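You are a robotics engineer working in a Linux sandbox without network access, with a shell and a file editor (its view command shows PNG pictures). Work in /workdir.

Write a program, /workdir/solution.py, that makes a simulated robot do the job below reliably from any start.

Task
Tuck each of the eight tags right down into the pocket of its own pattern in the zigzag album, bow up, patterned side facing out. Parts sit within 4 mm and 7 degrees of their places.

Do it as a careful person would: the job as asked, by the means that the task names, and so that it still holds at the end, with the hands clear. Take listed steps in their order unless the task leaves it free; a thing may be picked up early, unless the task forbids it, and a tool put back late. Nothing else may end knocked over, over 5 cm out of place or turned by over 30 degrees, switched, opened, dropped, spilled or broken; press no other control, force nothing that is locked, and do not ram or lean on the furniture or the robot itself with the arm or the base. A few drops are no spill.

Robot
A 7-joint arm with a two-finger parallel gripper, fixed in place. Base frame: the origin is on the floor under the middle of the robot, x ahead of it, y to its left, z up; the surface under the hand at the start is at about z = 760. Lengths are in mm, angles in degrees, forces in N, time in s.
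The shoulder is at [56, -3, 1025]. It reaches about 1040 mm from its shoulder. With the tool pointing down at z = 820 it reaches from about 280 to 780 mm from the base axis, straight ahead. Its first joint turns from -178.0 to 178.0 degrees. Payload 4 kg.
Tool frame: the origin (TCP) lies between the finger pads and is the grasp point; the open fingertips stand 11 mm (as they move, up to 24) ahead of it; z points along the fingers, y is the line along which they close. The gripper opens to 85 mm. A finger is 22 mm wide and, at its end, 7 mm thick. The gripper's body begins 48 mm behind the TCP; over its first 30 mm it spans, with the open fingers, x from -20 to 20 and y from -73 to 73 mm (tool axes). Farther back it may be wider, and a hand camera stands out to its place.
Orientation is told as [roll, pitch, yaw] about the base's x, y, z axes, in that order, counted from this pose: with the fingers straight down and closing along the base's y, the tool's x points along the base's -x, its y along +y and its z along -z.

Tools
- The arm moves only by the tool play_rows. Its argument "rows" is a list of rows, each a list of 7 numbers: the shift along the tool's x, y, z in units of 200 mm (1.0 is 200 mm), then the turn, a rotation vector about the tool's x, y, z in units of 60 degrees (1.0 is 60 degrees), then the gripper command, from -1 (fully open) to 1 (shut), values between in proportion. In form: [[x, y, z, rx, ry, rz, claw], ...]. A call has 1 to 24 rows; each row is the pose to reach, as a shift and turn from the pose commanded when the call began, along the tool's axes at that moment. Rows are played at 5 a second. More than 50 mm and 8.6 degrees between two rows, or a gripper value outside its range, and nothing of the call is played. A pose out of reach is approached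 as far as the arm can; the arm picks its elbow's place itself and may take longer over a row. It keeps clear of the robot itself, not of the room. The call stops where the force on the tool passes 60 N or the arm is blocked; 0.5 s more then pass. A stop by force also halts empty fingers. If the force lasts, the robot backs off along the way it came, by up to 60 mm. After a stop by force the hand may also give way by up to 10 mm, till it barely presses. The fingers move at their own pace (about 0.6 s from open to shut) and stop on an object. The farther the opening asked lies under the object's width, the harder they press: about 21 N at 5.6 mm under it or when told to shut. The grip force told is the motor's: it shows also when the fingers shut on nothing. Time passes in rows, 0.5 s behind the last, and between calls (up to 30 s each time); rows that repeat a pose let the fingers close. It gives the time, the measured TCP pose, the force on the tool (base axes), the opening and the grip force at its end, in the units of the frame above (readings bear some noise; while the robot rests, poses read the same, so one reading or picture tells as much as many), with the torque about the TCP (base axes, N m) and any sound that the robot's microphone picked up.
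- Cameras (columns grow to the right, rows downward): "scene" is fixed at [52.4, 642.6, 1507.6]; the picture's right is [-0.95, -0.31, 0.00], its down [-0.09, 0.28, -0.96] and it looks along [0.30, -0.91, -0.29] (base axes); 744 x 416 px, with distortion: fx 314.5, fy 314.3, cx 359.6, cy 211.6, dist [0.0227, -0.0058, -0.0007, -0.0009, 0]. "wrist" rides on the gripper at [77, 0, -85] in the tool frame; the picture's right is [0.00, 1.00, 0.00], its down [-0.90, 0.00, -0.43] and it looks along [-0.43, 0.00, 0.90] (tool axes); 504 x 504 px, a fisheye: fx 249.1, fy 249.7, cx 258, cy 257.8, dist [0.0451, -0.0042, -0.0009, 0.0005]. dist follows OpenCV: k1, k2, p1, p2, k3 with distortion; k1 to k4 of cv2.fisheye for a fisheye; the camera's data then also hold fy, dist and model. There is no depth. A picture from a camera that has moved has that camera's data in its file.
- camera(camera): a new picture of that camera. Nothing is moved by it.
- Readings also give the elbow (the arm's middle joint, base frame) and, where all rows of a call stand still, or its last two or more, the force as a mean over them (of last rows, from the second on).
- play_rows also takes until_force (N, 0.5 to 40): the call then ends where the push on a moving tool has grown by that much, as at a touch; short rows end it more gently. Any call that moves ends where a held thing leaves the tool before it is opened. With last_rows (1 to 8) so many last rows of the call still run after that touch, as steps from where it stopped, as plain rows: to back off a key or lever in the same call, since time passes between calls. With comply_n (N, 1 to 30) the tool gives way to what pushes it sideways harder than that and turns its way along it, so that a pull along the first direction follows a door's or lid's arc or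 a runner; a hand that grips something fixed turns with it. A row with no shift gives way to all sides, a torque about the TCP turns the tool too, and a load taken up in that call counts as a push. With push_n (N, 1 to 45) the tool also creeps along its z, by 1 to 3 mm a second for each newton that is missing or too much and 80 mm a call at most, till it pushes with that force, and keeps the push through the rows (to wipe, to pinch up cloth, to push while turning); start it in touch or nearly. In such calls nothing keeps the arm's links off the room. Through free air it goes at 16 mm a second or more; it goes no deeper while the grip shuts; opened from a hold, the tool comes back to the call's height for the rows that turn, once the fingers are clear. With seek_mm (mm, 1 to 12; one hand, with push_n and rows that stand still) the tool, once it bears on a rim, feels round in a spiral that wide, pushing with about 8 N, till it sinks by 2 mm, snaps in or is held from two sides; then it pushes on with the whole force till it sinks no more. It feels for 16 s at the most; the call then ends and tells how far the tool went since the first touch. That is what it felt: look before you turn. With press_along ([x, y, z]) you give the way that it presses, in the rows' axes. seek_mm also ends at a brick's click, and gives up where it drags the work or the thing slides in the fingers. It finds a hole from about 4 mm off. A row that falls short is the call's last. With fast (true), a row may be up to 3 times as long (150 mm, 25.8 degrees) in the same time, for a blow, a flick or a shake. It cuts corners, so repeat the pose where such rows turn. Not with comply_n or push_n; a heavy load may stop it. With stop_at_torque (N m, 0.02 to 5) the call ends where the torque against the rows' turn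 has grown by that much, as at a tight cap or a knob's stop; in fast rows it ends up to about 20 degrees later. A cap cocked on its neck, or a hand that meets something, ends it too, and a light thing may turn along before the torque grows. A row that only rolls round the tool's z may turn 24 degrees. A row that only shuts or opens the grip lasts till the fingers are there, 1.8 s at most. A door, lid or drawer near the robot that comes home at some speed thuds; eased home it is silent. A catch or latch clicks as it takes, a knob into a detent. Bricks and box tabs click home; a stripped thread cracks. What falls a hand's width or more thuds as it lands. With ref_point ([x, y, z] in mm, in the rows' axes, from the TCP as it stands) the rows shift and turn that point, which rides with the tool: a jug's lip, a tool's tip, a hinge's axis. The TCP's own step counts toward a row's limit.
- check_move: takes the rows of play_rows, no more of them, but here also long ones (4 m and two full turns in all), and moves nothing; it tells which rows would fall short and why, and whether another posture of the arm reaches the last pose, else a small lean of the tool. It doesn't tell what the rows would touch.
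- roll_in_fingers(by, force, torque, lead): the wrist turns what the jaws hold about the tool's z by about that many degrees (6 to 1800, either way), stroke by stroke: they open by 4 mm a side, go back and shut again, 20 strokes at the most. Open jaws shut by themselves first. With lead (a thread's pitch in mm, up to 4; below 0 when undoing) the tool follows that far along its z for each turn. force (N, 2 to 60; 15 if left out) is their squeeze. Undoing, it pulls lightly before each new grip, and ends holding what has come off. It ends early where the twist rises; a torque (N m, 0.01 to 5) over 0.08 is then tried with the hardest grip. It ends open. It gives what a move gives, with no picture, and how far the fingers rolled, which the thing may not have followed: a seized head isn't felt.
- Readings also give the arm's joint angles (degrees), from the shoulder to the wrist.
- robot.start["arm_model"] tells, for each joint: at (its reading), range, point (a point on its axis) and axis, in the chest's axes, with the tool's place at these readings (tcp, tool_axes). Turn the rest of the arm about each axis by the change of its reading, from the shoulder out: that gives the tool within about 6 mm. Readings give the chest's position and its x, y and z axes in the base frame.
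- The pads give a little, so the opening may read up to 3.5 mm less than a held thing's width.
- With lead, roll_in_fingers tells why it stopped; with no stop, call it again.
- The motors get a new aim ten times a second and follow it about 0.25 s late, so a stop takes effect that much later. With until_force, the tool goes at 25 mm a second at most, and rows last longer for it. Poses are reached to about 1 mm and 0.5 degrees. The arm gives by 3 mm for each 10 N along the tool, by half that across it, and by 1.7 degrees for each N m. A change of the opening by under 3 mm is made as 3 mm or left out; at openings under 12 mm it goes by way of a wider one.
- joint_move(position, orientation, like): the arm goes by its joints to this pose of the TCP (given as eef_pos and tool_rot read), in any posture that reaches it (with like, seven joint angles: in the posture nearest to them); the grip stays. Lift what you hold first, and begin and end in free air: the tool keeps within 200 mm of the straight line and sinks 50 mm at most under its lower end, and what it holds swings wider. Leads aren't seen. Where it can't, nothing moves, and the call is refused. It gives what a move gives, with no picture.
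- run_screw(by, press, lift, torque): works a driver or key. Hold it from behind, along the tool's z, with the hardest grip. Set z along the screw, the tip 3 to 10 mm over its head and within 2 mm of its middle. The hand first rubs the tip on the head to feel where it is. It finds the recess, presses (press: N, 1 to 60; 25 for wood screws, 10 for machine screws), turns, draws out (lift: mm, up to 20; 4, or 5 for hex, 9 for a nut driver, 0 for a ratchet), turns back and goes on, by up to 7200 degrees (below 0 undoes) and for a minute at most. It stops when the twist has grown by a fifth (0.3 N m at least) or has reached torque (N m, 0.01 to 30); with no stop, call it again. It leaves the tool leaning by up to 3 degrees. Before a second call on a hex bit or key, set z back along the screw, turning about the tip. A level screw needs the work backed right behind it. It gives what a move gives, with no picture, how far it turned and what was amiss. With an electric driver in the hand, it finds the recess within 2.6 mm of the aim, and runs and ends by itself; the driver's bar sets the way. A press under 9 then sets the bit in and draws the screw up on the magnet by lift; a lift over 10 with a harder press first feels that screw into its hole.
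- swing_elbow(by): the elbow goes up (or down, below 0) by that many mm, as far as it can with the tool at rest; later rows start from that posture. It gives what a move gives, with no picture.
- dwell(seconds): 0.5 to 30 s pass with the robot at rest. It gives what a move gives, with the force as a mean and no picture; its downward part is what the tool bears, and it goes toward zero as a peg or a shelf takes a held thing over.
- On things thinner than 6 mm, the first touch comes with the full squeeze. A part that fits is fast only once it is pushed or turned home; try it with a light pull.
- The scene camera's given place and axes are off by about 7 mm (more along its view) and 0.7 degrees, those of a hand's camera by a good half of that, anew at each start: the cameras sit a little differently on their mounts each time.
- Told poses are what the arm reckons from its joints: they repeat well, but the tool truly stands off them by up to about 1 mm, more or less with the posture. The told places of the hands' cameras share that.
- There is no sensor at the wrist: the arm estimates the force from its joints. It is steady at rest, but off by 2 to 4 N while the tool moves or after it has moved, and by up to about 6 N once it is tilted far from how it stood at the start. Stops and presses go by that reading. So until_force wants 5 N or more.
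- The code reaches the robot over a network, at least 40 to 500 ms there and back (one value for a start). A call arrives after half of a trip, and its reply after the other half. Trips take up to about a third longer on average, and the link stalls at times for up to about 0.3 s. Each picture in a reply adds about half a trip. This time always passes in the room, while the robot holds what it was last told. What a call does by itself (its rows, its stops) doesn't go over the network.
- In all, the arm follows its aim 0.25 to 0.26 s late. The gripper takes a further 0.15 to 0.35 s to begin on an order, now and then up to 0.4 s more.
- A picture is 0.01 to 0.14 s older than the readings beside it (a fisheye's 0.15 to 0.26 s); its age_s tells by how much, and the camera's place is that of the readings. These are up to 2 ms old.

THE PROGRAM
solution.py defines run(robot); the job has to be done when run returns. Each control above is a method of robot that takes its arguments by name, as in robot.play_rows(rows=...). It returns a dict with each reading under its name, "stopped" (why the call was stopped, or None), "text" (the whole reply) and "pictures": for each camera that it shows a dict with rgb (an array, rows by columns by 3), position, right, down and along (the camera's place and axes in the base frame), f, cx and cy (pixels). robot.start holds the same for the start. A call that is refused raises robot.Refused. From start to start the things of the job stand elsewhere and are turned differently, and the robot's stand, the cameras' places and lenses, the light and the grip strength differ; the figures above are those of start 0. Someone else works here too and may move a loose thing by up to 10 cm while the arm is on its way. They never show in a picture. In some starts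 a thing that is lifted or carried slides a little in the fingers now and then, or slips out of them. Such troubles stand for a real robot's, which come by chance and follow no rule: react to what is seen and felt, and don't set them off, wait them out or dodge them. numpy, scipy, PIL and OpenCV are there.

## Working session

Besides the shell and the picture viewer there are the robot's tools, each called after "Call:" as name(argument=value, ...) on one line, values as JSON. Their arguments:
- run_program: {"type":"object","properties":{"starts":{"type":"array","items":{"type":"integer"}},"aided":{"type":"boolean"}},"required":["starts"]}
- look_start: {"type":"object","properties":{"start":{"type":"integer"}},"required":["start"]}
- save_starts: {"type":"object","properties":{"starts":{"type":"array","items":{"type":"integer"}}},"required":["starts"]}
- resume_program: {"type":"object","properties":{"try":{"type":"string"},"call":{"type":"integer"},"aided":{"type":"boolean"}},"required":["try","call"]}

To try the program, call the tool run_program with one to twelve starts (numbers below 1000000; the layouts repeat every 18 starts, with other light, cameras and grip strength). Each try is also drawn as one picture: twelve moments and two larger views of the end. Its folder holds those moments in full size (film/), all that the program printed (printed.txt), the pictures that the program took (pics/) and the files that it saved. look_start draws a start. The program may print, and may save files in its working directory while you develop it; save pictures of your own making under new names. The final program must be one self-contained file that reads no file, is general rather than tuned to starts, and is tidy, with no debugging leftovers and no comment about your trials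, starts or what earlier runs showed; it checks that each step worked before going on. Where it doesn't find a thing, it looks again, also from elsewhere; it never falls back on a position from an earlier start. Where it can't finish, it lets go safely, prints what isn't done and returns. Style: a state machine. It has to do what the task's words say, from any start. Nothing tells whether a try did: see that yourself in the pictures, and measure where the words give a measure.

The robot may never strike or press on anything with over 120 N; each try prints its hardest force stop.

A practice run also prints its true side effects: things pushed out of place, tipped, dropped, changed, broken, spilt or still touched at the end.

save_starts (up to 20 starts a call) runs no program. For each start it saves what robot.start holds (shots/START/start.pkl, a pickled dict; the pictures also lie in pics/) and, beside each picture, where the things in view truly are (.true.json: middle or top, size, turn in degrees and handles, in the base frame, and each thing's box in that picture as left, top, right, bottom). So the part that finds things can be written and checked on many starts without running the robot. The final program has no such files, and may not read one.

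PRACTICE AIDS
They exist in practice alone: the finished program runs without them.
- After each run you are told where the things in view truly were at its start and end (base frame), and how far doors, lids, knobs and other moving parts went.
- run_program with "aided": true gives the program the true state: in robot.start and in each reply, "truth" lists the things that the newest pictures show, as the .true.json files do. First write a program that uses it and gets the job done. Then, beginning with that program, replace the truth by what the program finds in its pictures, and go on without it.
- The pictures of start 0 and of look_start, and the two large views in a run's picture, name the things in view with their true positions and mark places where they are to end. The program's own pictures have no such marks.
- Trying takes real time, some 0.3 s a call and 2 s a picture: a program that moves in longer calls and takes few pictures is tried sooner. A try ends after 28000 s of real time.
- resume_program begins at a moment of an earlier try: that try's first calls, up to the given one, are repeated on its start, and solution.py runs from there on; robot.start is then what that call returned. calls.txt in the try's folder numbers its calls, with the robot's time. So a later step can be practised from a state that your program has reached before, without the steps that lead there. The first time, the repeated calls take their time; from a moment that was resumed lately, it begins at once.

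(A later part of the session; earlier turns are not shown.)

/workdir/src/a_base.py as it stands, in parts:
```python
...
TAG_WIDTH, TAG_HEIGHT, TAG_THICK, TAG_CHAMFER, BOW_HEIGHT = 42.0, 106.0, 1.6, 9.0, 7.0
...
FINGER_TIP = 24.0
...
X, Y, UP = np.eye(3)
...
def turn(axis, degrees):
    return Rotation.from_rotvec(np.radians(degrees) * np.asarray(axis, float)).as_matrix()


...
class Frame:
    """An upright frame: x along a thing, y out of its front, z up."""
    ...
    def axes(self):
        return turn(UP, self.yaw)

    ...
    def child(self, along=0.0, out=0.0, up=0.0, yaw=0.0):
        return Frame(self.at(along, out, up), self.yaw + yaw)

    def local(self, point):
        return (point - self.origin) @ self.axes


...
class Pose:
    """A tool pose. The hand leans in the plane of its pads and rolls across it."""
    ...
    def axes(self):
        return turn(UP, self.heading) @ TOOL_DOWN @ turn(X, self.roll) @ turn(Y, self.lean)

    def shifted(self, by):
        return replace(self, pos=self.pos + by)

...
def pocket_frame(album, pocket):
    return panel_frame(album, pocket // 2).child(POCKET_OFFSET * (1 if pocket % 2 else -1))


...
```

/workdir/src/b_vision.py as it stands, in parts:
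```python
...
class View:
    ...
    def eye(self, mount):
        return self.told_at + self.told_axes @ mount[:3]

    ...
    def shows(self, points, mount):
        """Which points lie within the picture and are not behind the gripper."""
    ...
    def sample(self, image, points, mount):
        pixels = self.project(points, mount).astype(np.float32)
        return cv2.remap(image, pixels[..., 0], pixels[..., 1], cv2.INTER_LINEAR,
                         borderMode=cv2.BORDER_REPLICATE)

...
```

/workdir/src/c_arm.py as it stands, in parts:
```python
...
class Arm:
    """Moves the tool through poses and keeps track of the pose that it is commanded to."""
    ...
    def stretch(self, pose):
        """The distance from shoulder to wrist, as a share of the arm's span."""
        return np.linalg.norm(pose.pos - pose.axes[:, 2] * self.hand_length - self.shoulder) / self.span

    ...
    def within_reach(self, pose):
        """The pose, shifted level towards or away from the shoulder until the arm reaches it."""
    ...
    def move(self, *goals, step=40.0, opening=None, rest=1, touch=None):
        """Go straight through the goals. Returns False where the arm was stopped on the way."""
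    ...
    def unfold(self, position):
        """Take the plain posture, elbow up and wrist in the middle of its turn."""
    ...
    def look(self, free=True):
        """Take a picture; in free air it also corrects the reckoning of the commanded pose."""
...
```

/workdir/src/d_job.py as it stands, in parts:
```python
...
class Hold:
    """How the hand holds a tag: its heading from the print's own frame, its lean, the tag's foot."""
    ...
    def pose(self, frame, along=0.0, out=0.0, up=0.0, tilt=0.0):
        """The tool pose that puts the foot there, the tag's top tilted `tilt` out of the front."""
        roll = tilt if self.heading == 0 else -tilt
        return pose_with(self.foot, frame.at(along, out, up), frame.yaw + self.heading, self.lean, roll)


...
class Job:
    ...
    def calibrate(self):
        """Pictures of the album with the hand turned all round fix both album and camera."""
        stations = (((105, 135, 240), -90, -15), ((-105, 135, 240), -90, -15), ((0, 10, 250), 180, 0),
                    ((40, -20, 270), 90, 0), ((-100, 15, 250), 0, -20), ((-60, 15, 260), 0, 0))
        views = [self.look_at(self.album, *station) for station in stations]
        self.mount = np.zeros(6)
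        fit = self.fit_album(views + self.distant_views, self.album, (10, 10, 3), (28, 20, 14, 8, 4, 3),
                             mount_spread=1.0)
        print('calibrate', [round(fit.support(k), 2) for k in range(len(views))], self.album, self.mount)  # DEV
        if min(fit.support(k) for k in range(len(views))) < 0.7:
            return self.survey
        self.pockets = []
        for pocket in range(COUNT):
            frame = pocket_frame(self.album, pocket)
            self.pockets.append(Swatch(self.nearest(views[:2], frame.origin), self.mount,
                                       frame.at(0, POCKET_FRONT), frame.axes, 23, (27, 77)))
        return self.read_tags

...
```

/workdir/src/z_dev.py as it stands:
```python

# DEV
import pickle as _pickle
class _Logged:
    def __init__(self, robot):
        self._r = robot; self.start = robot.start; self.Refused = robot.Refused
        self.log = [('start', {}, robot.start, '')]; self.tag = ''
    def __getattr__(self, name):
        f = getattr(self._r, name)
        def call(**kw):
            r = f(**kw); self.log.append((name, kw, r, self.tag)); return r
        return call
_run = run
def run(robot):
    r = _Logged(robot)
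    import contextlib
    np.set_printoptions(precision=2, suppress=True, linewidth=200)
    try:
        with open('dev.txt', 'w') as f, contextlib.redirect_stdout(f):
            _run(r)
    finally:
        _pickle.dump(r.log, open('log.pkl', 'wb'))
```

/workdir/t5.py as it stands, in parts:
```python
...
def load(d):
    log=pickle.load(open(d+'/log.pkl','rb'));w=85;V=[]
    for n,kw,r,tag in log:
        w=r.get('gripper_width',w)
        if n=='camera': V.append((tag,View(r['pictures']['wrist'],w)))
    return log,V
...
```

View /workdir/v/a.png

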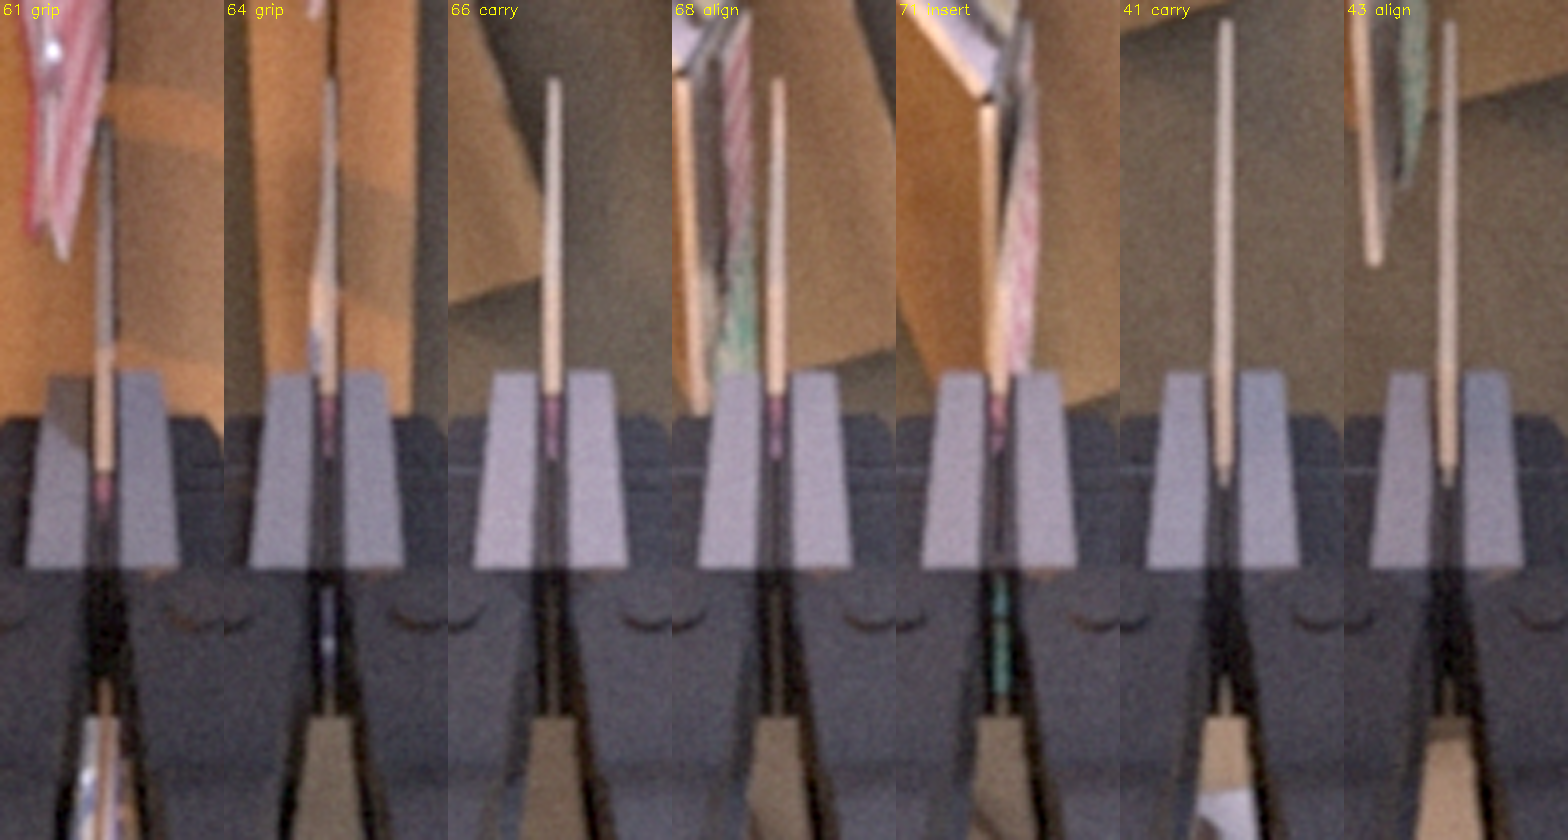

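```bash
cd /workdir; cat > t11.py <<'E'
from t5 import *
import json,glob
def layout(s):
    T={}
    for f in glob.glob(f'shots/{s}/pics/*.true.json'):
        j=json.load(open(f)); j=j if isinstance(j,list) else j.get('things',j)
        for t in j: T[t['name']]=t
    return T
class R: pass
if __name__=='__main__':
  for s in range(18):
    T=layout(s); st=pickle.load(open(f'shots/{s}/start.pkl','rb'))
    r=R();r.start=st;arm=Arm(r)
    if 'pocket album' in T: a=np.array(T['pocket album']['centre'])
    elif 'metal table lamp' in T: a=np.array(T['metal table lamp']['centre'])+(-98,262,0)
    elif 'album cover' in T: a=np.array(T['album cover']['centre'])+(138,359,0)
    else: print(s,'?',list(T)[:3]);continue
    A=Frame(np.array([a[0],a[1],760.]),45.).child(0,-3.5)
    n=[A.local(np.array(t['centre']))[1] for k,t in T.items() if 'pocket tag' in k]
    out=[]
    for lim in (0.975,0.985):
      L=[]
      for p in range(8):
        P=pocket_frame(A,p)
        for lean in np.arange(0,-45,-2.5):
            D=38-0.4*abs(lean)
            h=Hold(0,lean,UP*(FINGER_TIP-D/2)+turn(Y,-lean)@UP*(TAG_HEIGHT-D/2))
            if max(arm.stretch(h.pose(P,up=94,tilt=3)),arm.stretch(h.pose(P,out=20,up=94,tilt=3)))<lim: break
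        L.append(int(-lean))
      out.append(L[3:])
    print(s,a[:2],round(min(n)),round(max(n)),out,round(arm.span))
E
python3 t11.py
```

```text
0 [ 598. -245.] 207 220 [[0, 0, 0, 0, 0], [0, 0, 0, 0, 0]] 735
1 [ 633. -138.] 118 142 [[0, 0, 0, 0, 5], [0, 0, 0, 0, 5]] 735
2 [ 704. -138.] 107 123 [[0, 0, 2, 10, 20], [0, 0, 0, 10, 20]] 735
3 [ 598. -173.] 95 119 [[0, 0, 0, 0, 0], [0, 0, 0, 0, 0]] 735
4 ? ['teal pocket tag', 'pink pocket tag', 'yellow pocket tag']
5 [ 562. -138.] 139 146 [[0, 0, 0, 0, 0], [0, 0, 0, 0, 0]] 735
6 ? ['teal pocket tag', 'pink pocket tag', 'yellow pocket tag']
7 [ 668. -102.] 153 169 [[0, 0, 0, 2, 12], [0, 0, 0, 2, 12]] 735
8 [ 668. -173.] 158 200 [[0, 0, 0, 5, 12], [0, 0, 0, 2, 12]] 735
9 [ 562. -138.] 116 161 [[0, 0, 0, 0, 0], [0, 0, 0, 0, 0]] 735
10 ? ['teal pocket tag', 'pink pocket tag', 'yellow pocket tag']
11 [ 633. -138.] 148 203 [[0, 0, 0, 0, 5], [0, 0, 0, 0, 5]] 735
12 [ 633. -138.] 160 203 [[0, 0, 0, 0, 5], [0, 0, 0, 0, 5]] 735
13 [ 633. -208.] 204 217 [[0, 0, 0, 0, 7], [0, 0, 0, 0, 5]] 735
14 [ 598. -102.] 157 179 [[0, 0, 0, 0, 0], [0, 0, 0, 0, 0]] 735
15 [ 668. -244.] 122 160 [[0, 0, 0, 7, 15], [0, 0, 0, 5, 15]] 735
16 [ 598. -173.] 150 175 [[0, 0, 0, 0, 0], [0, 0, 0, 0, 0]] 735
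17 ? ['teal pocket tag', 'pink pocket tag', 'yellow pocket tag']
```

```bash
cd /workdir; python3 - <<'E'
import pickle
log=pickle.load(open('runs/008_start1/log.pkl','rb'))
for i in range(58,74):
    n,kw,r,tag=log[i]
    t=[t for t in r.get('truth',[]) if t['name'].startswith('pink pocket')]
    print(i,n,tag,len(kw.get('rows',[])),r.get('clock'),r.get('eef_pos'),r.get('gripper_width'),r.get('gripper_force'),t and t[0]['centre'],list(r['pictures']))
print(log[63][2]['text'][:900])
E
cat explore_lib.py | head -80
```

```text
58 camera locate 0 None None None None [534.0, -61.0, 822.0] ['wrist']
59 play_rows grip 7 96.8 [535.2, -63.0, 875.4] 26.0 0.1 [534.0, -61.0, 822.0] []
60 play_rows grip 5 99.1 [535.3, -63.0, 875.5] 1.6 25.9 [536.0, -62.0, 822.0] []
61 camera grip 0 None None None None [536.0, -62.0, 822.0] ['wrist']
62 play_rows grip 4 100.8 [535.5, -62.9, 903.1] 1.6 26.1 [536.0, -62.0, 836.0] []
63 play_rows grip 4 102.2 [535.3, -63.4, 1000.4] 1.6 25.6 [536.0, -63.0, 933.0] []
64 camera grip 0 None None None None [536.0, -63.0, 933.0] ['wrist']
65 play_rows carry 6 104.3 [696.7, 13.7, 1000.2] 1.6 26.5 [698.0, 14.0, 933.0] []
66 camera carry 0 None None None None [698.0, 14.0, 933.0] ['wrist']
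67 play_rows carry 6 106.4 [714.5, -21.8, 958.9] 1.6 26.3 [717.0, -25.0, 892.0] []
68 camera align 0 None None None None [717.0, -25.0, 892.0] ['wrist']
69 play_rows insert 5 108.3 [722.1, -36.9, 955.0] 1.6 25.6 [723.0, -37.0, 888.0] []
70 play_rows insert 8 110.5 [722.2, -36.8, 941.7] 1.6 26.0 [723.0, -37.0, 874.0] []
71 camera insert 0 None None None None [723.0, -37.0, 874.0] ['wrist']
72 play_rows insert 9 113.2 [723.9, -39.1, 904.0] 1.6 25.8 [724.0, -37.0, 836.0] []
73 play_rows insert 6 114.9 [723.9, -39.0, 904.0] 1.6 26.7 [724.0, -37.0, 837.0] []
clock: 102.2
eef_pos: [535.3, -63.4, 1000.4]
tool_rot: [0.1, 0.1, 48.2]
contact_force: [0.1, -0.5, 0.1]
torque: [0.24, 0.06, -0.07]
gripper_width: 1.6
gripper_force: 25.6
joint angles: [17.0, 28.2, 39.3, 83.3, -18.0, 75.0, -108.1]
elbow: [255.8, 52.9, 1393.9]
joints allow a turn about the tool's z of: [100.0, -350.0]
chest position: [0.1, 0.1, 1024.9]
chest axes: [[1.0, 0.0, 0.0], [0.0, 1.0, 0.0], [0.0, 0.0, 1.0]]
import pickle, time
import numpy as np
from scipy.spatial.transform import Rotation as Rot
R0 = np.diag([-1., 1., -1.])
def rot_of(rpy): return Rot.from_euler('xyz', rpy, degrees=True).as_matrix() @ R0
def rpy_of(R): return Rot.from_matrix(R @ R0).as_euler('xyz', degrees=True)
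def Rz(a): return Rot.from_euler('z', a, degrees=True).as_matrix()
def Ry(a): return Rot.from_euler('y', a, degrees=True).as_matrix()
def Rx(a): return Rot.from_euler('x', a, degrees=True).as_matrix()
def tool(yaw, lean=0, roll=0): return Rz(yaw) @ R0 @ Ry(lean) @ Rx(roll)
class Arm:
    def __init__(s, robot):
        s.r = robot; s.last = robot.start; s.grip = -1.; s.log = []
    def pose(s): return np.array(s.last['eef_pos']), rot_of(s.last['tool_rot'])
    def go(s, p, R, grip=None, step=40., **kw):
        if grip is not None: s.grip = grip
        while True:
            p0, Ra = s.pose()
            d = Ra.T @ (np.array(p) - p0); w = Rot.from_matrix(Ra.T @ R).as_rotvec(degrees=True)
            n = int(max(1, np.ceil(np.linalg.norm(d) / step), np.ceil(np.linalg.norm(w) / 8)))
            m = min(n, 23)
            rows = [list(d * (i + 1) / n / 200) + list(w * (i + 1) / n / 60) + [s.grip] for i in range(m)]
            rows.append(rows[-1])
            s.last = s.r.play_rows(rows=[[float(x) for x in r] for r in rows], **kw)
            if m == n or s.last['stopped']: break
        print('go', np.round(p, 1), s.last['eef_pos'], s.last['tool_rot'], s.last['joint angles'], s.last['stopped'], s.last['contact_force'], s.last['gripper_width'], list(s.last.get('pictures', {})))
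        return s.last
    def snap(s, name, cam='wrist'):
        r = s.r.camera(camera=cam)
        s.log.append(dict(name=name, pic=r['pictures'][cam], pos=s.last['eef_pos'], rot=s.last['tool_rot'], truth=r.get('truth'), width=s.last['gripper_width']))
        pickle.dump(s.log, open('log.pkl', 'wb'))
        return r
```

```bash
cd /workdir; cat > src/x_slip.py <<'E'

def run(robot):
    arm=Arm(robot); arm.unfold(np.array([420.,0,1080]))
    arm.move(Pose(np.array([470.,-60,1120]),225.))
    T={t['name']:t for t in robot.camera(camera='wrist')['truth'] if 'pocket tag' in t['name']}
    def now(name): return [t for t in arm.reading['truth'] if t['name']==name][0]
    for name in sorted(T):
        arm.move(arm.pose,opening=26.)
        t=now(name); c=np.array(t['centre']); h=t['yaw']%180+180
        if np.linalg.norm(c[:2])>690: continue
        g=Pose(np.array([c[0],c[1],872.-45+24]),h)
        arm.move(g.shifted(UP*90),g.shifted(UP*45))
        c2=np.array(now(name)['centre'])
        if np.linalg.norm(c2-c)>3:
            print('MOVED',name,c2-c); continue
        arm.move(g,step=12); arm.move(g,opening=0.,rest=4)
        rel=lambda:(np.array(now(name)['centre'])-arm.position)@arm.axes
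        r0=rel(); line=name[:5]; last=r0; t0=arm.reading['clock']
        up=g.shifted(UP*135); side=arm.within_reach(up.shifted(np.array([60,-60.,0])))
        for p,st in ((g.shifted(UP*28),7),(up,40),(side,40),(replace(side,heading=h-90),40),(side.shifted(UP*20),40),(side.shifted(UP*20),2),(up,10),(g.shifted(UP*70),10)):
            arm.move(p,step=st); r=rel()
            if np.abs(r-last).max()>2.4: line+=f' |{arm.reading["clock"]-t0:.0f}s {np.round(r-last).astype(int)} t{now(name)["tilt"]} w{arm.width}'; last=r
            else: line+=' |'
            if arm.width<.7: break
        if arm.width<.7:
            arm.move(arm.pose,rest=8); print('DROP',line,now(name)); arm.move(replace(arm.pose,pos=arm.pose.pos*(1,1,0)+UP*1000)); arm.look(); continue
        back=g.shifted(-g.axes@((r-r0)*(np.abs(r-r0)>1.5)))
        arm.move(back.shifted(UP*26),step=10); arm.move(back.shifted(UP*2),step=4,touch=10)
        arm.move(arm.pose,opening=20.,rest=3); arm.move(arm.pose.shifted(UP*70))
        print(line,now(name)['centre'][2],now(name)['tilt'])
    arm.move(Pose(np.array([350.,200,1150]),225.))
E
cat src/a_base.py src/b_vision.py src/b2_pattern.py src/c_arm.py src/x_slip.py src/z_dev.py > solution.py; python3 -c "import solution"
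```

```text
(no output)
```

Call:
run_program(starts=[1,101,102,103,104,105,106,107,108,109,110,111], aided=true)

```text
start 1: the program ran to its end; ended at 251 s after 128 calls; force stops 0; side effects: none; picture: runs/009_start1/film.png
truly, at the start (base frame, mm): teal pocket tag middle [606.0, 14.0, 822.0], turned -131.0 degrees; pink pocket tag middle [534.0, -61.0, 822.0], turned -131.0 degrees; yellow pocket tag middle [671.0, 96.0, 822.0], turned -131.0 degrees; black pocket tag middle [465.0, -139.0, 822.0], turned 49.0 degrees; purple pocket tag middle [641.0, 53.0, 822.0], turned -131.0 degrees; green pocket tag middle [431.0, -178.0, 822.0], turned -131.0 degrees; red pocket tag middle [503.0, -103.0, 822.0], turned -131.0 degrees; blue pocket tag middle [572.0, -25.0, 822.0], turned 49.0 degrees; slotted batten middle [553.0, -43.0, 773.0], turned -131.0 degrees; pocket album middle [633.0, -138.0, 812.0], turned -135.0 degrees
truly, at the end (base frame, mm): teal pocket tag middle [597.0, 23.0, 822.0], turned -133.0 degrees; pink pocket tag middle [530.0, -57.0, 822.0], turned -132.0 degrees; yellow pocket tag middle [668.0, 100.0, 822.0], turned -133.0 degrees; black pocket tag middle [457.0, -131.0, 822.0], turned 49.0 degrees; purple pocket tag middle [630.0, 63.0, 822.0], turned -132.0 degrees; green pocket tag middle [423.0, -169.0, 822.0], turned -132.0 degrees; red pocket tag middle [490.0, -91.0, 822.0], turned -132.0 degrees; blue pocket tag middle [595.0, -39.0, 781.0], turned 43.0 degrees
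truly, parts that move: lamp button slides from 0 (shut) to 4 (open) mm: -0 at the start, -0 to -0 on the way, -0 at the end; album cover turns from 0 (shut) to 194 (open) degrees: 139.3 at the start, 139.3 to 139.3 on the way, 139.3 at the end; lamp shade turns from 0 (shut) to 360 (open) degrees: 0 at the start, 0 to 0 on the way, 0 at the end

start 101: the program ran to its end; ended at 264 s after 133 calls; force stops 0; side effects: none; picture: runs/009_start101/film.png
truly, at the start (base frame, mm): teal pocket tag middle [567.0, 49.0, 822.0], turned -126.0 degrees; pink pocket tag middle [501.0, -31.0, 822.0], turned -126.0 degrees; yellow pocket tag middle [625.0, 136.0, 822.0], turned -126.0 degrees; black pocket tag middle [440.0, -115.0, 822.0], turned 54.0 degrees; purple pocket tag middle [598.0, 91.0, 822.0], turned -126.0 degrees; green pocket tag middle [409.0, -157.0, 822.0], turned -126.0 degrees; red pocket tag middle [475.0, -76.0, 822.0], turned -126.0 degrees; blue pocket tag middle [536.0, 7.0, 822.0], turned 54.0 degrees; album cover middle [496.0, -497.0, 822.0], turned to 139.3 degrees (shut 0.0, open 194.0); metal table lamp middle [732.0, -400.0, 1081.0], turned -135.0 degrees; pocket album middle [633.0, -138.0, 812.0], turned -135.0 degrees; slotted batten middle [519.0, -12.0, 773.0], turned -126.0 degrees; dotted tag middle [454.0, -641.0, 840.0], turned -135.0 degrees; lamp button middle [686.0, -412.0, 789.0], slid to -0.0 (shut 0.0, open 4.0); scrapbook album middle [448.0, -676.0, 822.0], turned -135.0 degrees; pink page middle [435.0, -663.0, 820.0], turned to 10.6 degrees (shut 0.0, open 186.0)
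truly, at the end (base frame, mm): teal pocket tag middle [557.0, 58.0, 822.0], turned -128.0 degrees; pink pocket tag middle [493.0, -24.0, 822.0], turned -128.0 degrees; yellow pocket tag middle [618.0, 142.0, 822.0], turned -127.0 degrees; black pocket tag middle [426.0, -103.0, 822.0], turned 52.0 degrees; purple pocket tag middle [591.0, 97.0, 822.0], turned -128.0 degrees; green pocket tag middle [394.0, -145.0, 822.0], turned -128.0 degrees; red pocket tag middle [458.0, -63.0, 822.0], turned -128.0 degrees; blue pocket tag middle [527.0, 15.0, 822.0], turned 52.0 degrees
truly, parts that move: album cover turns from 0 (shut) to 194 (open) degrees: 139.3 at the start, 139.3 to 139.3 on the way, 139.3 at the end; lamp button slides from 0 (shut) to 4 (open) mm: -0 at the start, -0 to -0 on the way, -0 at the end; pink page turns from 0 (shut) to 186 (open) degrees: 10.6 at the start, 10.6 to 10.6 on the way, 10.6 at the end; lamp shade turns from 0 (shut) to 360 (open) degrees: 0 at the start, 0 to 0 on the way, 0 at the end

start 102: the program ran to its end; ended at 265 s after 126 calls; force stops 0; side effects: none; picture: runs/009_start102/film.png
truly, at the start (base frame, mm): teal pocket tag middle [556.0, 42.0, 822.0], turned -128.0 degrees; pink pocket tag middle [487.0, -36.0, 822.0], turned -128.0 degrees; yellow pocket tag middle [616.0, 127.0, 822.0], turned -128.0 degrees; black pocket tag middle [423.0, -118.0, 822.0], turned 52.0 degrees; purple pocket tag middle [588.0, 83.0, 822.0], turned -128.0 degrees; green pocket tag middle [391.0, -158.0, 822.0], turned -128.0 degrees; red pocket tag middle [459.0, -80.0, 822.0], turned -128.0 degrees; blue pocket tag middle [524.0, 2.0, 822.0], turned 52.0 degrees; slotted batten middle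 [506.0, -17.0, 773.0], turned -128.0 degrees
truly, at the end (base frame, mm): teal pocket tag middle [561.0, 39.0, 822.0], turned -129.0 degrees; pink pocket tag middle [499.0, -45.0, 822.0], turned -130.0 degrees; yellow pocket tag middle [629.0, 118.0, 822.0], turned -129.0 degrees; black pocket tag middle [432.0, -125.0, 822.0], turned 50.0 degrees; purple pocket tag middle [630.0, 44.0, 779.0], turned -130.0 degrees; green pocket tag middle [460.0, -266.0, 781.0], turned -168.0 degrees; red pocket tag middle [461.0, -81.0, 822.0], turned -130.0 degrees; blue pocket tag middle [527.0, 0.0, 822.0], turned 50.0 degrees
truly, parts that move: album cover turns from 0 (shut) to 194 (open) degrees: 139.3 at the start, 139.3 to 139.3 on the way, 139.3 at the end; lamp button slides from 0 (shut) to 4 (open) mm: -0 at the start, -0 to -0 on the way, -0 at the end; lamp shade turns from 0 (shut) to 360 (open) degrees: 0 at the start, 0 to 0 on the way, 0 at the end

start 103: the program ran to its end; ended at 264 s after 133 calls; force stops 0; side effects: none; picture: runs/009_start103/film.png
truly, at the start (base frame, mm): teal pocket tag middle [547.0, -4.0, 822.0], turned -133.0 degrees; pink pocket tag middle [472.0, -77.0, 822.0], turned -133.0 degrees; yellow pocket tag middle [614.0, 75.0, 822.0], turned -133.0 degrees; black pocket tag middle [401.0, -153.0, 822.0], turned 47.0 degrees; purple pocket tag middle [582.0, 34.0, 822.0], turned -133.0 degrees; green pocket tag middle [365.0, -191.0, 822.0], turned -133.0 degrees; red pocket tag middle [440.0, -118.0, 822.0], turned -133.0 degrees; blue pocket tag middle [511.0, -42.0, 822.0], turned 47.0 degrees; album cover middle [496.0, -568.0, 822.0], turned to 139.3 degrees (shut 0.0, open 194.0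); metal table lamp middle [732.0, -470.0, 1081.0], turned -135.0 degrees; pocket album middle [633.0, -208.0, 812.0], turned -135.0 degrees; slotted batten middle [491.0, -60.0, 773.0], turned -133.0 degrees; lamp shade middle [732.0, -470.0, 1289.0], turned to 0.0 degrees (shut 0.0, open 360.0)
truly, at the end (base frame, mm): teal pocket tag middle [547.0, -5.0, 822.0], turned -136.0 degrees; pink pocket tag middle [473.0, -78.0, 822.0], turned -136.0 degrees; yellow pocket tag middle [618.0, 71.0, 822.0], turned -136.0 degrees; black pocket tag middle [393.0, -144.0, 822.0], turned 44.0 degrees; purple pocket tag middle [581.0, 36.0, 822.0], turned -136.0 degrees; green pocket tag middle [361.0, -186.0, 822.0], turned -136.0 degrees; red pocket tag middle [435.0, -113.0, 822.0], turned -136.0 degrees; blue pocket tag middle [506.0, -36.0, 822.0], turned 44.0 degrees
truly, parts that move: album cover turns from 0 (shut) to 194 (open) degrees: 139.3 at the start, 139.3 to 139.3 on the way, 139.3 at the end; lamp shade turns from 0 (shut) to 360 (open) degrees: 0 at the start, 0 to 0 on the way, 0 at the end; lamp button slides from 0 (shut) to 4 (open) mm: -0 at the start, -0 to -0 on the way, -0 at the end

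start 104: the program ran to its end; ended at 263 s after 129 calls; force stops 0; side effects: none; picture: runs/009_start104/film.png
truly, at the start (base frame, mm): teal pocket tag middle [535.0, 67.0, 822.0], turned -132.0 degrees; pink pocket tag middle [462.0, -8.0, 822.0], turned -132.0 degrees; yellow pocket tag middle [600.0, 148.0, 822.0], turned -132.0 degrees; black pocket tag middle [393.0, -86.0, 822.0], turned 48.0 degrees; purple pocket tag middle [569.0, 106.0, 822.0], turned -132.0 degrees; green pocket tag middle [359.0, -124.0, 822.0], turned -132.0 degrees; red pocket tag middle [431.0, -50.0, 822.0], turned -132.0 degrees; blue pocket tag middle [500.0, 28.0, 822.0], turned 48.0 degrees; metal table lamp middle [696.0, -364.0, 1081.0], turned -135.0 degrees; album cover middle [460.0, -462.0, 822.0], turned to 139.3 degrees (shut 0.0, open 194.0); lamp button middle [650.0, -376.0, 789.0], slid to -0.0 (shut 0.0, open 4.0); dotted tag middle [419.0, -605.0, 840.0], turned -135.0 degrees; scrapbook album middle [412.0, -641.0, 822.0], turned -135.0 degrees; pocket album middle [598.0, -102.0, 812.0], turned -135.0 degrees; lamp shade middle [696.0, -364.0, 1289.0], turned to 0.0 degrees (shut 0.0, open 360.0); pink page middle [399.0, -627.0, 820.0], turned to 10.6 degrees (shut 0.0, open 186.0)
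truly, at the end (base frame, mm): teal pocket tag middle [530.0, 70.0, 822.0], turned -133.0 degrees; pink pocket tag middle [461.0, -6.0, 822.0], turned -133.0 degrees; yellow pocket tag middle [601.0, 147.0, 822.0], turned -133.0 degrees; black pocket tag middle [391.0, -82.0, 822.0], turned 47.0 degrees; purple pocket tag middle [562.0, 114.0, 822.0], turned -133.0 degrees; green pocket tag middle [355.0, -121.0, 822.0], turned -133.0 degrees; red pocket tag middle [425.0, -44.0, 822.0], turned -133.0 degrees; blue pocket tag middle [577.0, 26.0, 761.0], turned -15.0 degrees; slotted batten middle [476.0, 16.0, 773.0], turned -133.0 degrees
truly, parts that move: album cover turns from 0 (shut) to 194 (open) degrees: 139.3 at the start, 139.3 to 139.3 on the way, 139.3 at the end; lamp button slides from 0 (shut) to 4 (open) mm: -0 at the start, -0 to -0 on the way, -0 at the end; lamp shade turns from 0 (shut) to 360 (open) degrees: 0 at the start, 0 to 0 on the way, 0 at the end; pink page turns from 0 (shut) to 186 (open) degrees: 10.6 at the start, 10.6 to 10.6 on the way, 10.6 at the end

start 105: the program ran to its end; ended at 278 s after 133 calls; force stops 0; side effects: none; picture: runs/009_start105/film.png
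truly, at the start (base frame, mm): teal pocket tag middle [620.0, -93.0, 822.0], turned -129.0 degrees; pink pocket tag middle [551.0, -171.0, 822.0], turned -129.0 degrees; yellow pocket tag middle [681.0, -8.0, 822.0], turned -129.0 degrees; black pocket tag middle [486.0, -252.0, 822.0], turned 51.0 degrees; purple pocket tag middle [653.0, -52.0, 822.0], turned -129.0 degrees; green pocket tag middle [453.0, -292.0, 822.0], turned -129.0 degrees; red pocket tag middle [522.0, -214.0, 822.0], turned -129.0 degrees; blue pocket tag middle [588.0, -133.0, 822.0], turned 51.0 degrees; slotted batten middle [569.0, -152.0, 773.0], turned -129.0 degrees; pocket album middle [668.0, -244.0, 812.0], turned -135.0 degrees
truly, at the end (base frame, mm): teal pocket tag middle [611.0, -86.0, 822.0], turned -129.0 degrees; pink pocket tag middle [546.0, -166.0, 822.0], turned -129.0 degrees; yellow pocket tag middle [673.0, -1.0, 822.0], turned -129.0 degrees; black pocket tag middle [474.0, -242.0, 822.0], turned 51.0 degrees; purple pocket tag middle [644.0, -46.0, 822.0], turned -129.0 degrees; green pocket tag middle [441.0, -282.0, 822.0], turned -129.0 degrees; red pocket tag middle [513.0, -206.0, 822.0], turned -129.0 degrees; blue pocket tag middle [576.0, -124.0, 822.0], turned 51.0 degrees
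truly, parts that move: album cover turns from 0 (shut) to 194 (open) degrees: 139.3 at the start, 139.3 to 139.3 on the way, 139.3 at the end; lamp button slides from 0 (shut) to 4 (open) mm: -0 at the start, -0 to -0 on the way, -0 at the end; lamp shade turns from 0 (shut) to 360 (open) degrees: 0 at the start, 0 to 0 on the way, 0 at the end

start 106: the program ran to its end; ended at 240 s after 122 calls; force stops 0; side effects: none; picture: runs/009_start106/film.png
truly, at the start (base frame, mm): teal pocket tag middle [525.0, -33.0, 822.0], turned -139.0 degrees; pink pocket tag middle [444.0, -98.0, 822.0], turned -139.0 degrees; yellow pocket tag middle [600.0, 39.0, 822.0], turned -139.0 degrees; black pocket tag middle [366.0, -167.0, 822.0], turned 41.0 degrees; purple pocket tag middle [565.0, 1.0, 822.0], turned -139.0 degrees; green pocket tag middle [327.0, -201.0, 822.0], turned -139.0 degrees; red pocket tag middle [408.0, -136.0, 822.0], turned -139.0 degrees; blue pocket tag middle [486.0, -68.0, 822.0], turned 41.0 degrees
truly, at the end (base frame, mm): teal pocket tag middle [525.0, -32.0, 822.0], turned -140.0 degrees; pink pocket tag middle [443.0, -96.0, 822.0], turned -141.0 degrees; yellow pocket tag middle [602.0, 38.0, 822.0], turned -141.0 degrees; black pocket tag middle [363.0, -163.0, 822.0], turned 39.0 degrees; purple pocket tag middle [566.0, 0.0, 822.0], turned -141.0 degrees; green pocket tag middle [324.0, -197.0, 822.0], turned -141.0 degrees; red pocket tag middle [483.0, -211.0, 802.0], turned -136.0 degrees; blue pocket tag middle [483.0, -64.0, 822.0], turned 39.0 degrees
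truly, parts that move: album cover turns from 0 (shut) to 194 (open) degrees: 139.3 at the start, 139.3 to 139.3 on the way, 139.3 at the end; lamp button slides from 0 (shut) to 4 (open) mm: -0 at the start, -0 to -0 on the way, -0 at the end; lamp shade turns from 0 (shut) to 360 (open) degrees: 0 at the start, 0 to 0 on the way, 0 at the end

start 107: the program ran to its end; ended at 308 s after 133 calls; force stops 0; side effects: none; picture: runs/009_start107/film.png
truly, at the start (base frame, mm): teal pocket tag middle [611.0, -52.0, 822.0], turned -133.0 degrees; pink pocket tag middle [536.0, -124.0, 822.0], turned -133.0 degrees; yellow pocket tag middle [679.0, 27.0, 822.0], turned -133.0 degrees; black pocket tag middle [464.0, -200.0, 822.0], turned 47.0 degrees; purple pocket tag middle [647.0, -14.0, 822.0], turned -133.0 degrees; green pocket tag middle [429.0, -237.0, 822.0], turned -133.0 degrees; red pocket tag middle [504.0, -165.0, 822.0], turned -133.0 degrees; blue pocket tag middle [575.0, -90.0, 822.0], turned 47.0 degrees; slotted batten middle [556.0, -107.0, 773.0], turned -133.0 degrees; pocket album middle [668.0, -173.0, 812.0], turned -135.0 degrees; metal table lamp middle [767.0, -435.0, 1081.0], turned -135.0 degrees; album cover middle [531.0, -533.0, 822.0], turned to 139.3 degrees (shut 0.0, open 194.0); lamp shade middle [767.0, -435.0, 1289.0], turned to 0.0 degrees (shut 0.0, open 360.0)
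truly, at the end (base frame, mm): teal pocket tag middle [606.0, -48.0, 822.0], turned -133.0 degrees; pink pocket tag middle [531.0, -121.0, 822.0], turned -133.0 degrees; yellow pocket tag middle [678.0, 28.0, 822.0], turned -133.0 degrees; black pocket tag middle [460.0, -196.0, 822.0], turned 47.0 degrees; purple pocket tag middle [639.0, -6.0, 822.0], turned -132.0 degrees; green pocket tag middle [428.0, -237.0, 822.0], turned -133.0 degrees; red pocket tag middle [496.0, -157.0, 822.0], turned -133.0 degrees; blue pocket tag middle [572.0, -86.0, 822.0], turned 47.0 degrees
truly, parts that move: album cover turns from 0 (shut) to 194 (open) degrees: 139.3 at the start, 139.3 to 139.3 on the way, 139.3 at the end; lamp shade turns from 0 (shut) to 360 (open) degrees: 0 at the start, 0 to 0 on the way, 0 at the end; lamp button slides from 0 (shut) to 4 (open) mm: -0 at the start, -0 to -0 on the way, -0 at the end; pink page turns from 0 (shut) to 186 (open) degrees: 10.6 at the start, 10.6 to 10.6 on the way, 10.6 at the end

start 108: the program ran to its end; ended at 260 s after 133 calls; force stops 0; side effects: none; picture: runs/009_start108/film.png
truly, at the start (base frame, mm): teal pocket tag middle [514.0, -34.0, 822.0], turned -133.0 degrees; pink pocket tag middle [439.0, -106.0, 822.0], turned -133.0 degrees; yellow pocket tag middle [582.0, 45.0, 822.0], turned -133.0 degrees; black pocket tag middle [368.0, -182.0, 822.0], turned 47.0 degrees; purple pocket tag middle [550.0, 4.0, 822.0], turned -133.0 degrees; green pocket tag middle [332.0, -220.0, 822.0], turned -133.0 degrees; red pocket tag middle [407.0, -148.0, 822.0], turned -133.0 degrees; blue pocket tag middle [479.0, -72.0, 822.0], turned 47.0 degrees; album cover middle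 [460.0, -604.0, 822.0], turned to 139.3 degrees (shut 0.0, open 194.0); slotted batten middle [459.0, -89.0, 773.0], turned -133.0 degrees; pocket album middle [598.0, -244.0, 812.0], turned -135.0 degrees; metal table lamp middle [696.0, -506.0, 1081.0], turned -135.0 degrees
truly, at the end (base frame, mm): teal pocket tag middle [510.0, -30.0, 822.0], turned -135.0 degrees; pink pocket tag middle [436.0, -103.0, 822.0], turned -135.0 degrees; yellow pocket tag middle [580.0, 47.0, 822.0], turned -135.0 degrees; black pocket tag middle [358.0, -171.0, 822.0], turned 45.0 degrees; purple pocket tag middle [541.0, 13.0, 822.0], turned -135.0 degrees; green pocket tag middle [320.0, -207.0, 822.0], turned -135.0 degrees; red pocket tag middle [395.0, -134.0, 822.0], turned -135.0 degrees; blue pocket tag middle [473.0, -66.0, 822.0], turned 45.0 degrees
truly, parts that move: album cover turns from 0 (shut) to 194 (open) degrees: 139.3 at the start, 139.3 to 139.3 on the way, 139.3 at the end; lamp button slides from 0 (shut) to 4 (open) mm: -0 at the start, -0 to -0 on the way, -0 at the end

start 109: the program ran to its end; ended at 293 s after 133 calls; force stops 0; side effects: none; picture: runs/009_start109/film.png
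truly, at the start (base frame, mm): teal pocket tag middle [606.0, 14.0, 822.0], turned -131.0 degrees; pink pocket tag middle [534.0, -61.0, 822.0], turned -131.0 degrees; yellow pocket tag middle [671.0, 96.0, 822.0], turned -131.0 degrees; black pocket tag middle [465.0, -139.0, 822.0], turned 49.0 degrees; purple pocket tag middle [641.0, 53.0, 822.0], turned -131.0 degrees; green pocket tag middle [431.0, -178.0, 822.0], turned -131.0 degrees; red pocket tag middle [503.0, -103.0, 822.0], turned -131.0 degrees; blue pocket tag middle [572.0, -25.0, 822.0], turned 49.0 degrees; slotted batten middle [553.0, -43.0, 773.0], turned -131.0 degrees; pocket album middle [633.0, -138.0, 812.0], turned -135.0 degrees
truly, at the end (base frame, mm): teal pocket tag middle [604.0, 17.0, 822.0], turned -134.0 degrees; pink pocket tag middle [531.0, -57.0, 822.0], turned -133.0 degrees; yellow pocket tag middle [672.0, 96.0, 822.0], turned -134.0 degrees; black pocket tag middle [463.0, -136.0, 822.0], turned 47.0 degrees; purple pocket tag middle [634.0, 59.0, 822.0], turned -133.0 degrees; green pocket tag middle [425.0, -173.0, 822.0], turned -133.0 degrees; red pocket tag middle [494.0, -94.0, 822.0], turned -133.0 degrees; blue pocket tag middle [564.0, -17.0, 822.0], turned 47.0 degrees
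truly, parts that move: lamp button slides from 0 (shut) to 4 (open) mm: -0 at the start, -0 to -0 on the way, -0 at the end; album cover turns from 0 (shut) to 194 (open) degrees: 139.3 at the start, 139.3 to 139.3 on the way, 139.3 at the end

start 110: the program ran to its end; ended at 184 s after 88 calls; force stops 0; side effects: none; picture: runs/009_start110/film.png
truly, at the start (base frame, mm): teal pocket tag middle [692.0, 0.0, 822.0], turned -137.0 degrees; pink pocket tag middle [613.0, -67.0, 822.0], turned -137.0 degrees; yellow pocket tag middle [764.0, 75.0, 822.0], turned -137.0 degrees; black pocket tag middle [537.0, -138.0, 822.0], turned 43.0 degrees; purple pocket tag middle [730.0, 35.0, 822.0], turned -137.0 degrees; green pocket tag middle [499.0, -174.0, 822.0], turned -137.0 degrees; red pocket tag middle [578.0, -107.0, 822.0], turned -137.0 degrees; blue pocket tag middle [654.0, -36.0, 822.0], turned 43.0 degrees; slotted batten middle [633.0, -52.0, 773.0], turned -137.0 degrees
truly, at the end (base frame, mm): teal pocket tag middle [690.0, 2.0, 822.0], turned -138.0 degrees; pink pocket tag middle [612.0, -67.0, 822.0], turned -138.0 degrees; yellow pocket tag middle [770.0, 69.0, 822.0], turned -138.0 degrees; black pocket tag middle [534.0, -135.0, 822.0], turned 42.0 degrees; purple pocket tag middle [731.0, 34.0, 822.0], turned -138.0 degrees; green pocket tag middle [495.0, -170.0, 822.0], turned -138.0 degrees; red pocket tag middle [577.0, -105.0, 822.0], turned -137.0 degrees; blue pocket tag middle [654.0, -36.0, 822.0], turned 42.0 degrees
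truly, parts that move: lamp button slides from 0 (shut) to 4 (open) mm: -0 at the start, -0 to -0 on the way, -0 at the end; album cover turns from 0 (shut) to 194 (open) degrees: 139.3 at the start, 139.3 to 139.3 on the way, 139.3 at the end; lamp shade turns from 0 (shut) to 360 (open) degrees: 0 at the start, 0 to 0 on the way, 0 at the end

start 111: the program ran to its end; ended at 302 s after 133 calls; force stops 0; side effects: none; picture: runs/009_start111/film.png
truly, at the start (base frame, mm): teal pocket tag middle [570.0, -68.0, 822.0], turned -138.0 degrees; pink pocket tag middle [489.0, -133.0, 822.0], turned -138.0 degrees; yellow pocket tag middle [644.0, 5.0, 822.0], turned -138.0 degrees; black pocket tag middle [411.0, -202.0, 822.0], turned 42.0 degrees; purple pocket tag middle [609.0, -33.0, 822.0], turned -138.0 degrees; green pocket tag middle [372.0, -236.0, 822.0], turned -138.0 degrees; red pocket tag middle [453.0, -171.0, 822.0], turned -138.0 degrees; blue pocket tag middle [531.0, -102.0, 822.0], turned 42.0 degrees; metal table lamp middle [696.0, -435.0, 1081.0], turned -135.0 degrees; pocket album middle [598.0, -173.0, 812.0], turned -135.0 degrees; slotted batten middle [510.0, -117.0, 773.0], turned -138.0 degrees; album cover middle [460.0, -533.0, 822.0], turned to 139.3 degrees (shut 0.0, open 194.0); lamp shade middle [696.0, -435.0, 1289.0], turned to 0.0 degrees (shut 0.0, open 360.0); dotted tag middle [419.0, -676.0, 840.0], turned -135.0 degrees
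truly, at the end (base frame, mm): teal pocket tag middle [565.0, -62.0, 822.0], turned -140.0 degrees; pink pocket tag middle [484.0, -126.0, 822.0], turned -140.0 degrees; yellow pocket tag middle [646.0, 5.0, 822.0], turned -140.0 degrees; black pocket tag middle [405.0, -193.0, 822.0], turned 40.0 degrees; purple pocket tag middle [603.0, -25.0, 822.0], turned -140.0 degrees; green pocket tag middle [367.0, -229.0, 822.0], turned -140.0 degrees; red pocket tag middle [445.0, -160.0, 822.0], turned -140.0 degrees; blue pocket tag middle [523.0, -93.0, 822.0], turned 40.0 degrees
truly, parts that move: album cover turns from 0 (shut) to 194 (open) degrees: 139.3 at the start, 139.3 to 139.3 on the way, 139.3 at the end; lamp shade turns from 0 (shut) to 360 (open) degrees: 0 at the start, 0 to 0 on the way, 0 at the end; lamp button slides from 0 (shut) to 4 (open) mm: -0 at the start, -0 to -0 on the way, -0 at the end
```

```bash
cd /workdir; for d in runs/009_*; do echo $d; grep -vE '^[a-z ]{5}( \|){8} 822.0 [0-9]$' $d/dev.txt | cut -c1-250; done
```

```text
runs/009_start1
DROP blue  | | | |6s [-21 -57 170] t90 w0.0 {'name': 'blue pocket tag', 'centre': [593.0, -37.0, 787.0], 'size': [42.0, 2.0, 113.0], 'yaw': 40.0, 'tilt': 84, 'foot_top_z': [780.0, 793.0]}
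pink  | | | |8s [ 0 -1  3] t0 w1.6 | | | | 822.0 2
purpl | | | | |11s [0 1 3] t0 w1.6 | | | 822.0 2
teal  | | | | |11s [0 0 3] t0 w1.6 | | | 822.0 1
runs/009_start101
runs/009_start102
DROP green | | | |7s [  6  48 171] t71 w0.0 {'name': 'green pocket tag', 'centre': [460.0, -266.0, 781.0], 'size': [42.0, 2.0, 113.0], 'yaw': -168.0, 'tilt': 90, 'foot_top_z': [780.0, 781.0]}
pink  | | |5s [-1  0  5] t0 w1.6 | | | | | 822.0 1
DROP purpl | | | | | | |14s [  0 -17 188] t67 w0.0 {'name': 'purple pocket tag', 'centre': [616.0, 55.0, 783.0], 'size': [42.0, 2.0, 113.0], 'yaw': -130.0, 'tilt': 67, 'foot_top_z': [760.0, 805.0]}
runs/009_start103
runs/009_start104
black | | | |8s [1 2 0] t0 w1.5 | | | | 822.0 0
DROP blue  | | | | |10s [ 21 -54 207] t90 w0.0 {'name': 'blue pocket tag', 'centre': [577.0, 26.0, 761.0], 'size': [42.0, 2.0, 113.0], 'yaw': -15.0, 'tilt': 90, 'foot_top_z': [760.0, 761.0]}
pink  | |3s [0 0 3] t0 w1.5 | | |11s [-1 -1  5] t0 w1.5 | | | 822.0 1
red p | |3s [0 0 6] t0 w1.5 | | | | | | 822.0 3
runs/009_start105
runs/009_start106
DROP pink  | |3s [ -2  -1 135] t0 w0.0 {'name': 'pink pocket tag', 'centre': [440.0, -94.0, 822.0], 'size': [42.0, 2.0, 113.0], 'yaw': -139.0, 'tilt': 0, 'foot_top_z': [766.0, 879.0]}
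purpl | | | | | | | |17s [-1  1  3] t0 w1.5 822.0 1
DROP red p | | | | |11s [  1  35 175] t42 w0.0 {'name': 'red pocket tag', 'centre': [483.0, -211.0, 802.0], 'size': [42.0, 2.0, 113.0], 'yaw': -136.0, 'tilt': 43, 'foot_top_z': [760.0, 843.0]}
runs/009_start107
black |2s [ 1  0 18] t0 w1.6 | | | | | | | 822.0 0
blue  | | | | |13s [1 0 5] t0 w1.6 | | | 822.0 0
teal  | | | |9s [0 0 3] t0 w1.6 | | | | 822.0 1
runs/009_start108
runs/009_start109
runs/009_start110
runs/009_start111
teal  | | | |9s [0 1 3] t0 w1.5 | | | | 822.0 1
```

```bash
cd /workdir; cat > t12.py <<'E'
import pickle,sys,numpy as np
for d in sys.argv[1:]:
    log=pickle.load(open(d+'/log.pkl','rb'));last={};first={}
    for i,(n,kw,r,tag) in enumerate(log):
        for t in r.get('truth',[]):
            if 'pocket tag' in t['name'] or 'centre' not in t: continue
            c=np.array(t['centre'])
            if t['name'] in last and np.linalg.norm(c-last[t['name']])>5: print(d,i,tag,t['name'],last[t['name']],c)
            last[t['name']]=c
print(sorted(last))
E
python3 t12.py runs/008_* runs/009_*
cat > t13.py <<'E'
from t5 import *
ims=[]
for d in sys.argv[1:]:
    log,V=load(d)
    T={}
    for n,kw,r,tag in log[:30]:
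        for t in r.get('truth',[]): T[t['name']]=t
    a=T['pocket album']['centre'];A=Frame(np.array([a[0],a[1],760.]),45.).child(0,-3.5)
    u,n=np.meshgrid(np.arange(-600,600,1.6),np.arange(-330,450,1.6))
    P=A.origin+np.dstack([u,n,0*u])@A.axes.T
    acc=np.zeros((*u.shape,3));w=np.zeros(u.shape)
    for t,v in V:
        if t not in('survey','read_tags'): continue
        m=v.shows(P,np.zeros(6))*np.exp(-np.linalg.norm(P-v.eye(np.zeros(6)),axis=-1)/25)*(1e4 if t=='survey' else 1)
        acc+=v.sample(v.rgb,P,np.zeros(6))*m[...,None];w+=m
    im=(np.clip(acc/(w[...,None]+1e-30)/255*1.2,0,1)**.8*255).astype(np.uint8).copy()
    for k in range(-300,451,100): cv2.putText(im,f'-{k}',(0,int((k+330)/1.6)+4),0,.45,(255,255,0))
    for k in range(-600,601,100): cv2.putText(im,f'|{k}',(int((k+600)/1.6),12),0,.4,(255,255,0))
    cv2.putText(im,str(A.local(np.zeros(3)).round()),(300,470),0,.5,(0,255,255))
    ims.append(im)
Image.fromarray(np.vstack([np.hstack(ims[:2]),np.hstack(ims[2:])])).save('v/a.png')
E
python3 t13.py runs/008_start{0,3,4,5}
```

```text
['album cover', 'dotted tag', 'lamp button', 'lamp shade', 'metal table lamp', 'metal table lamp cord', 'metal table lamp plug', 'pocket album', 'scrapbook album', 'slotted batten']
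```

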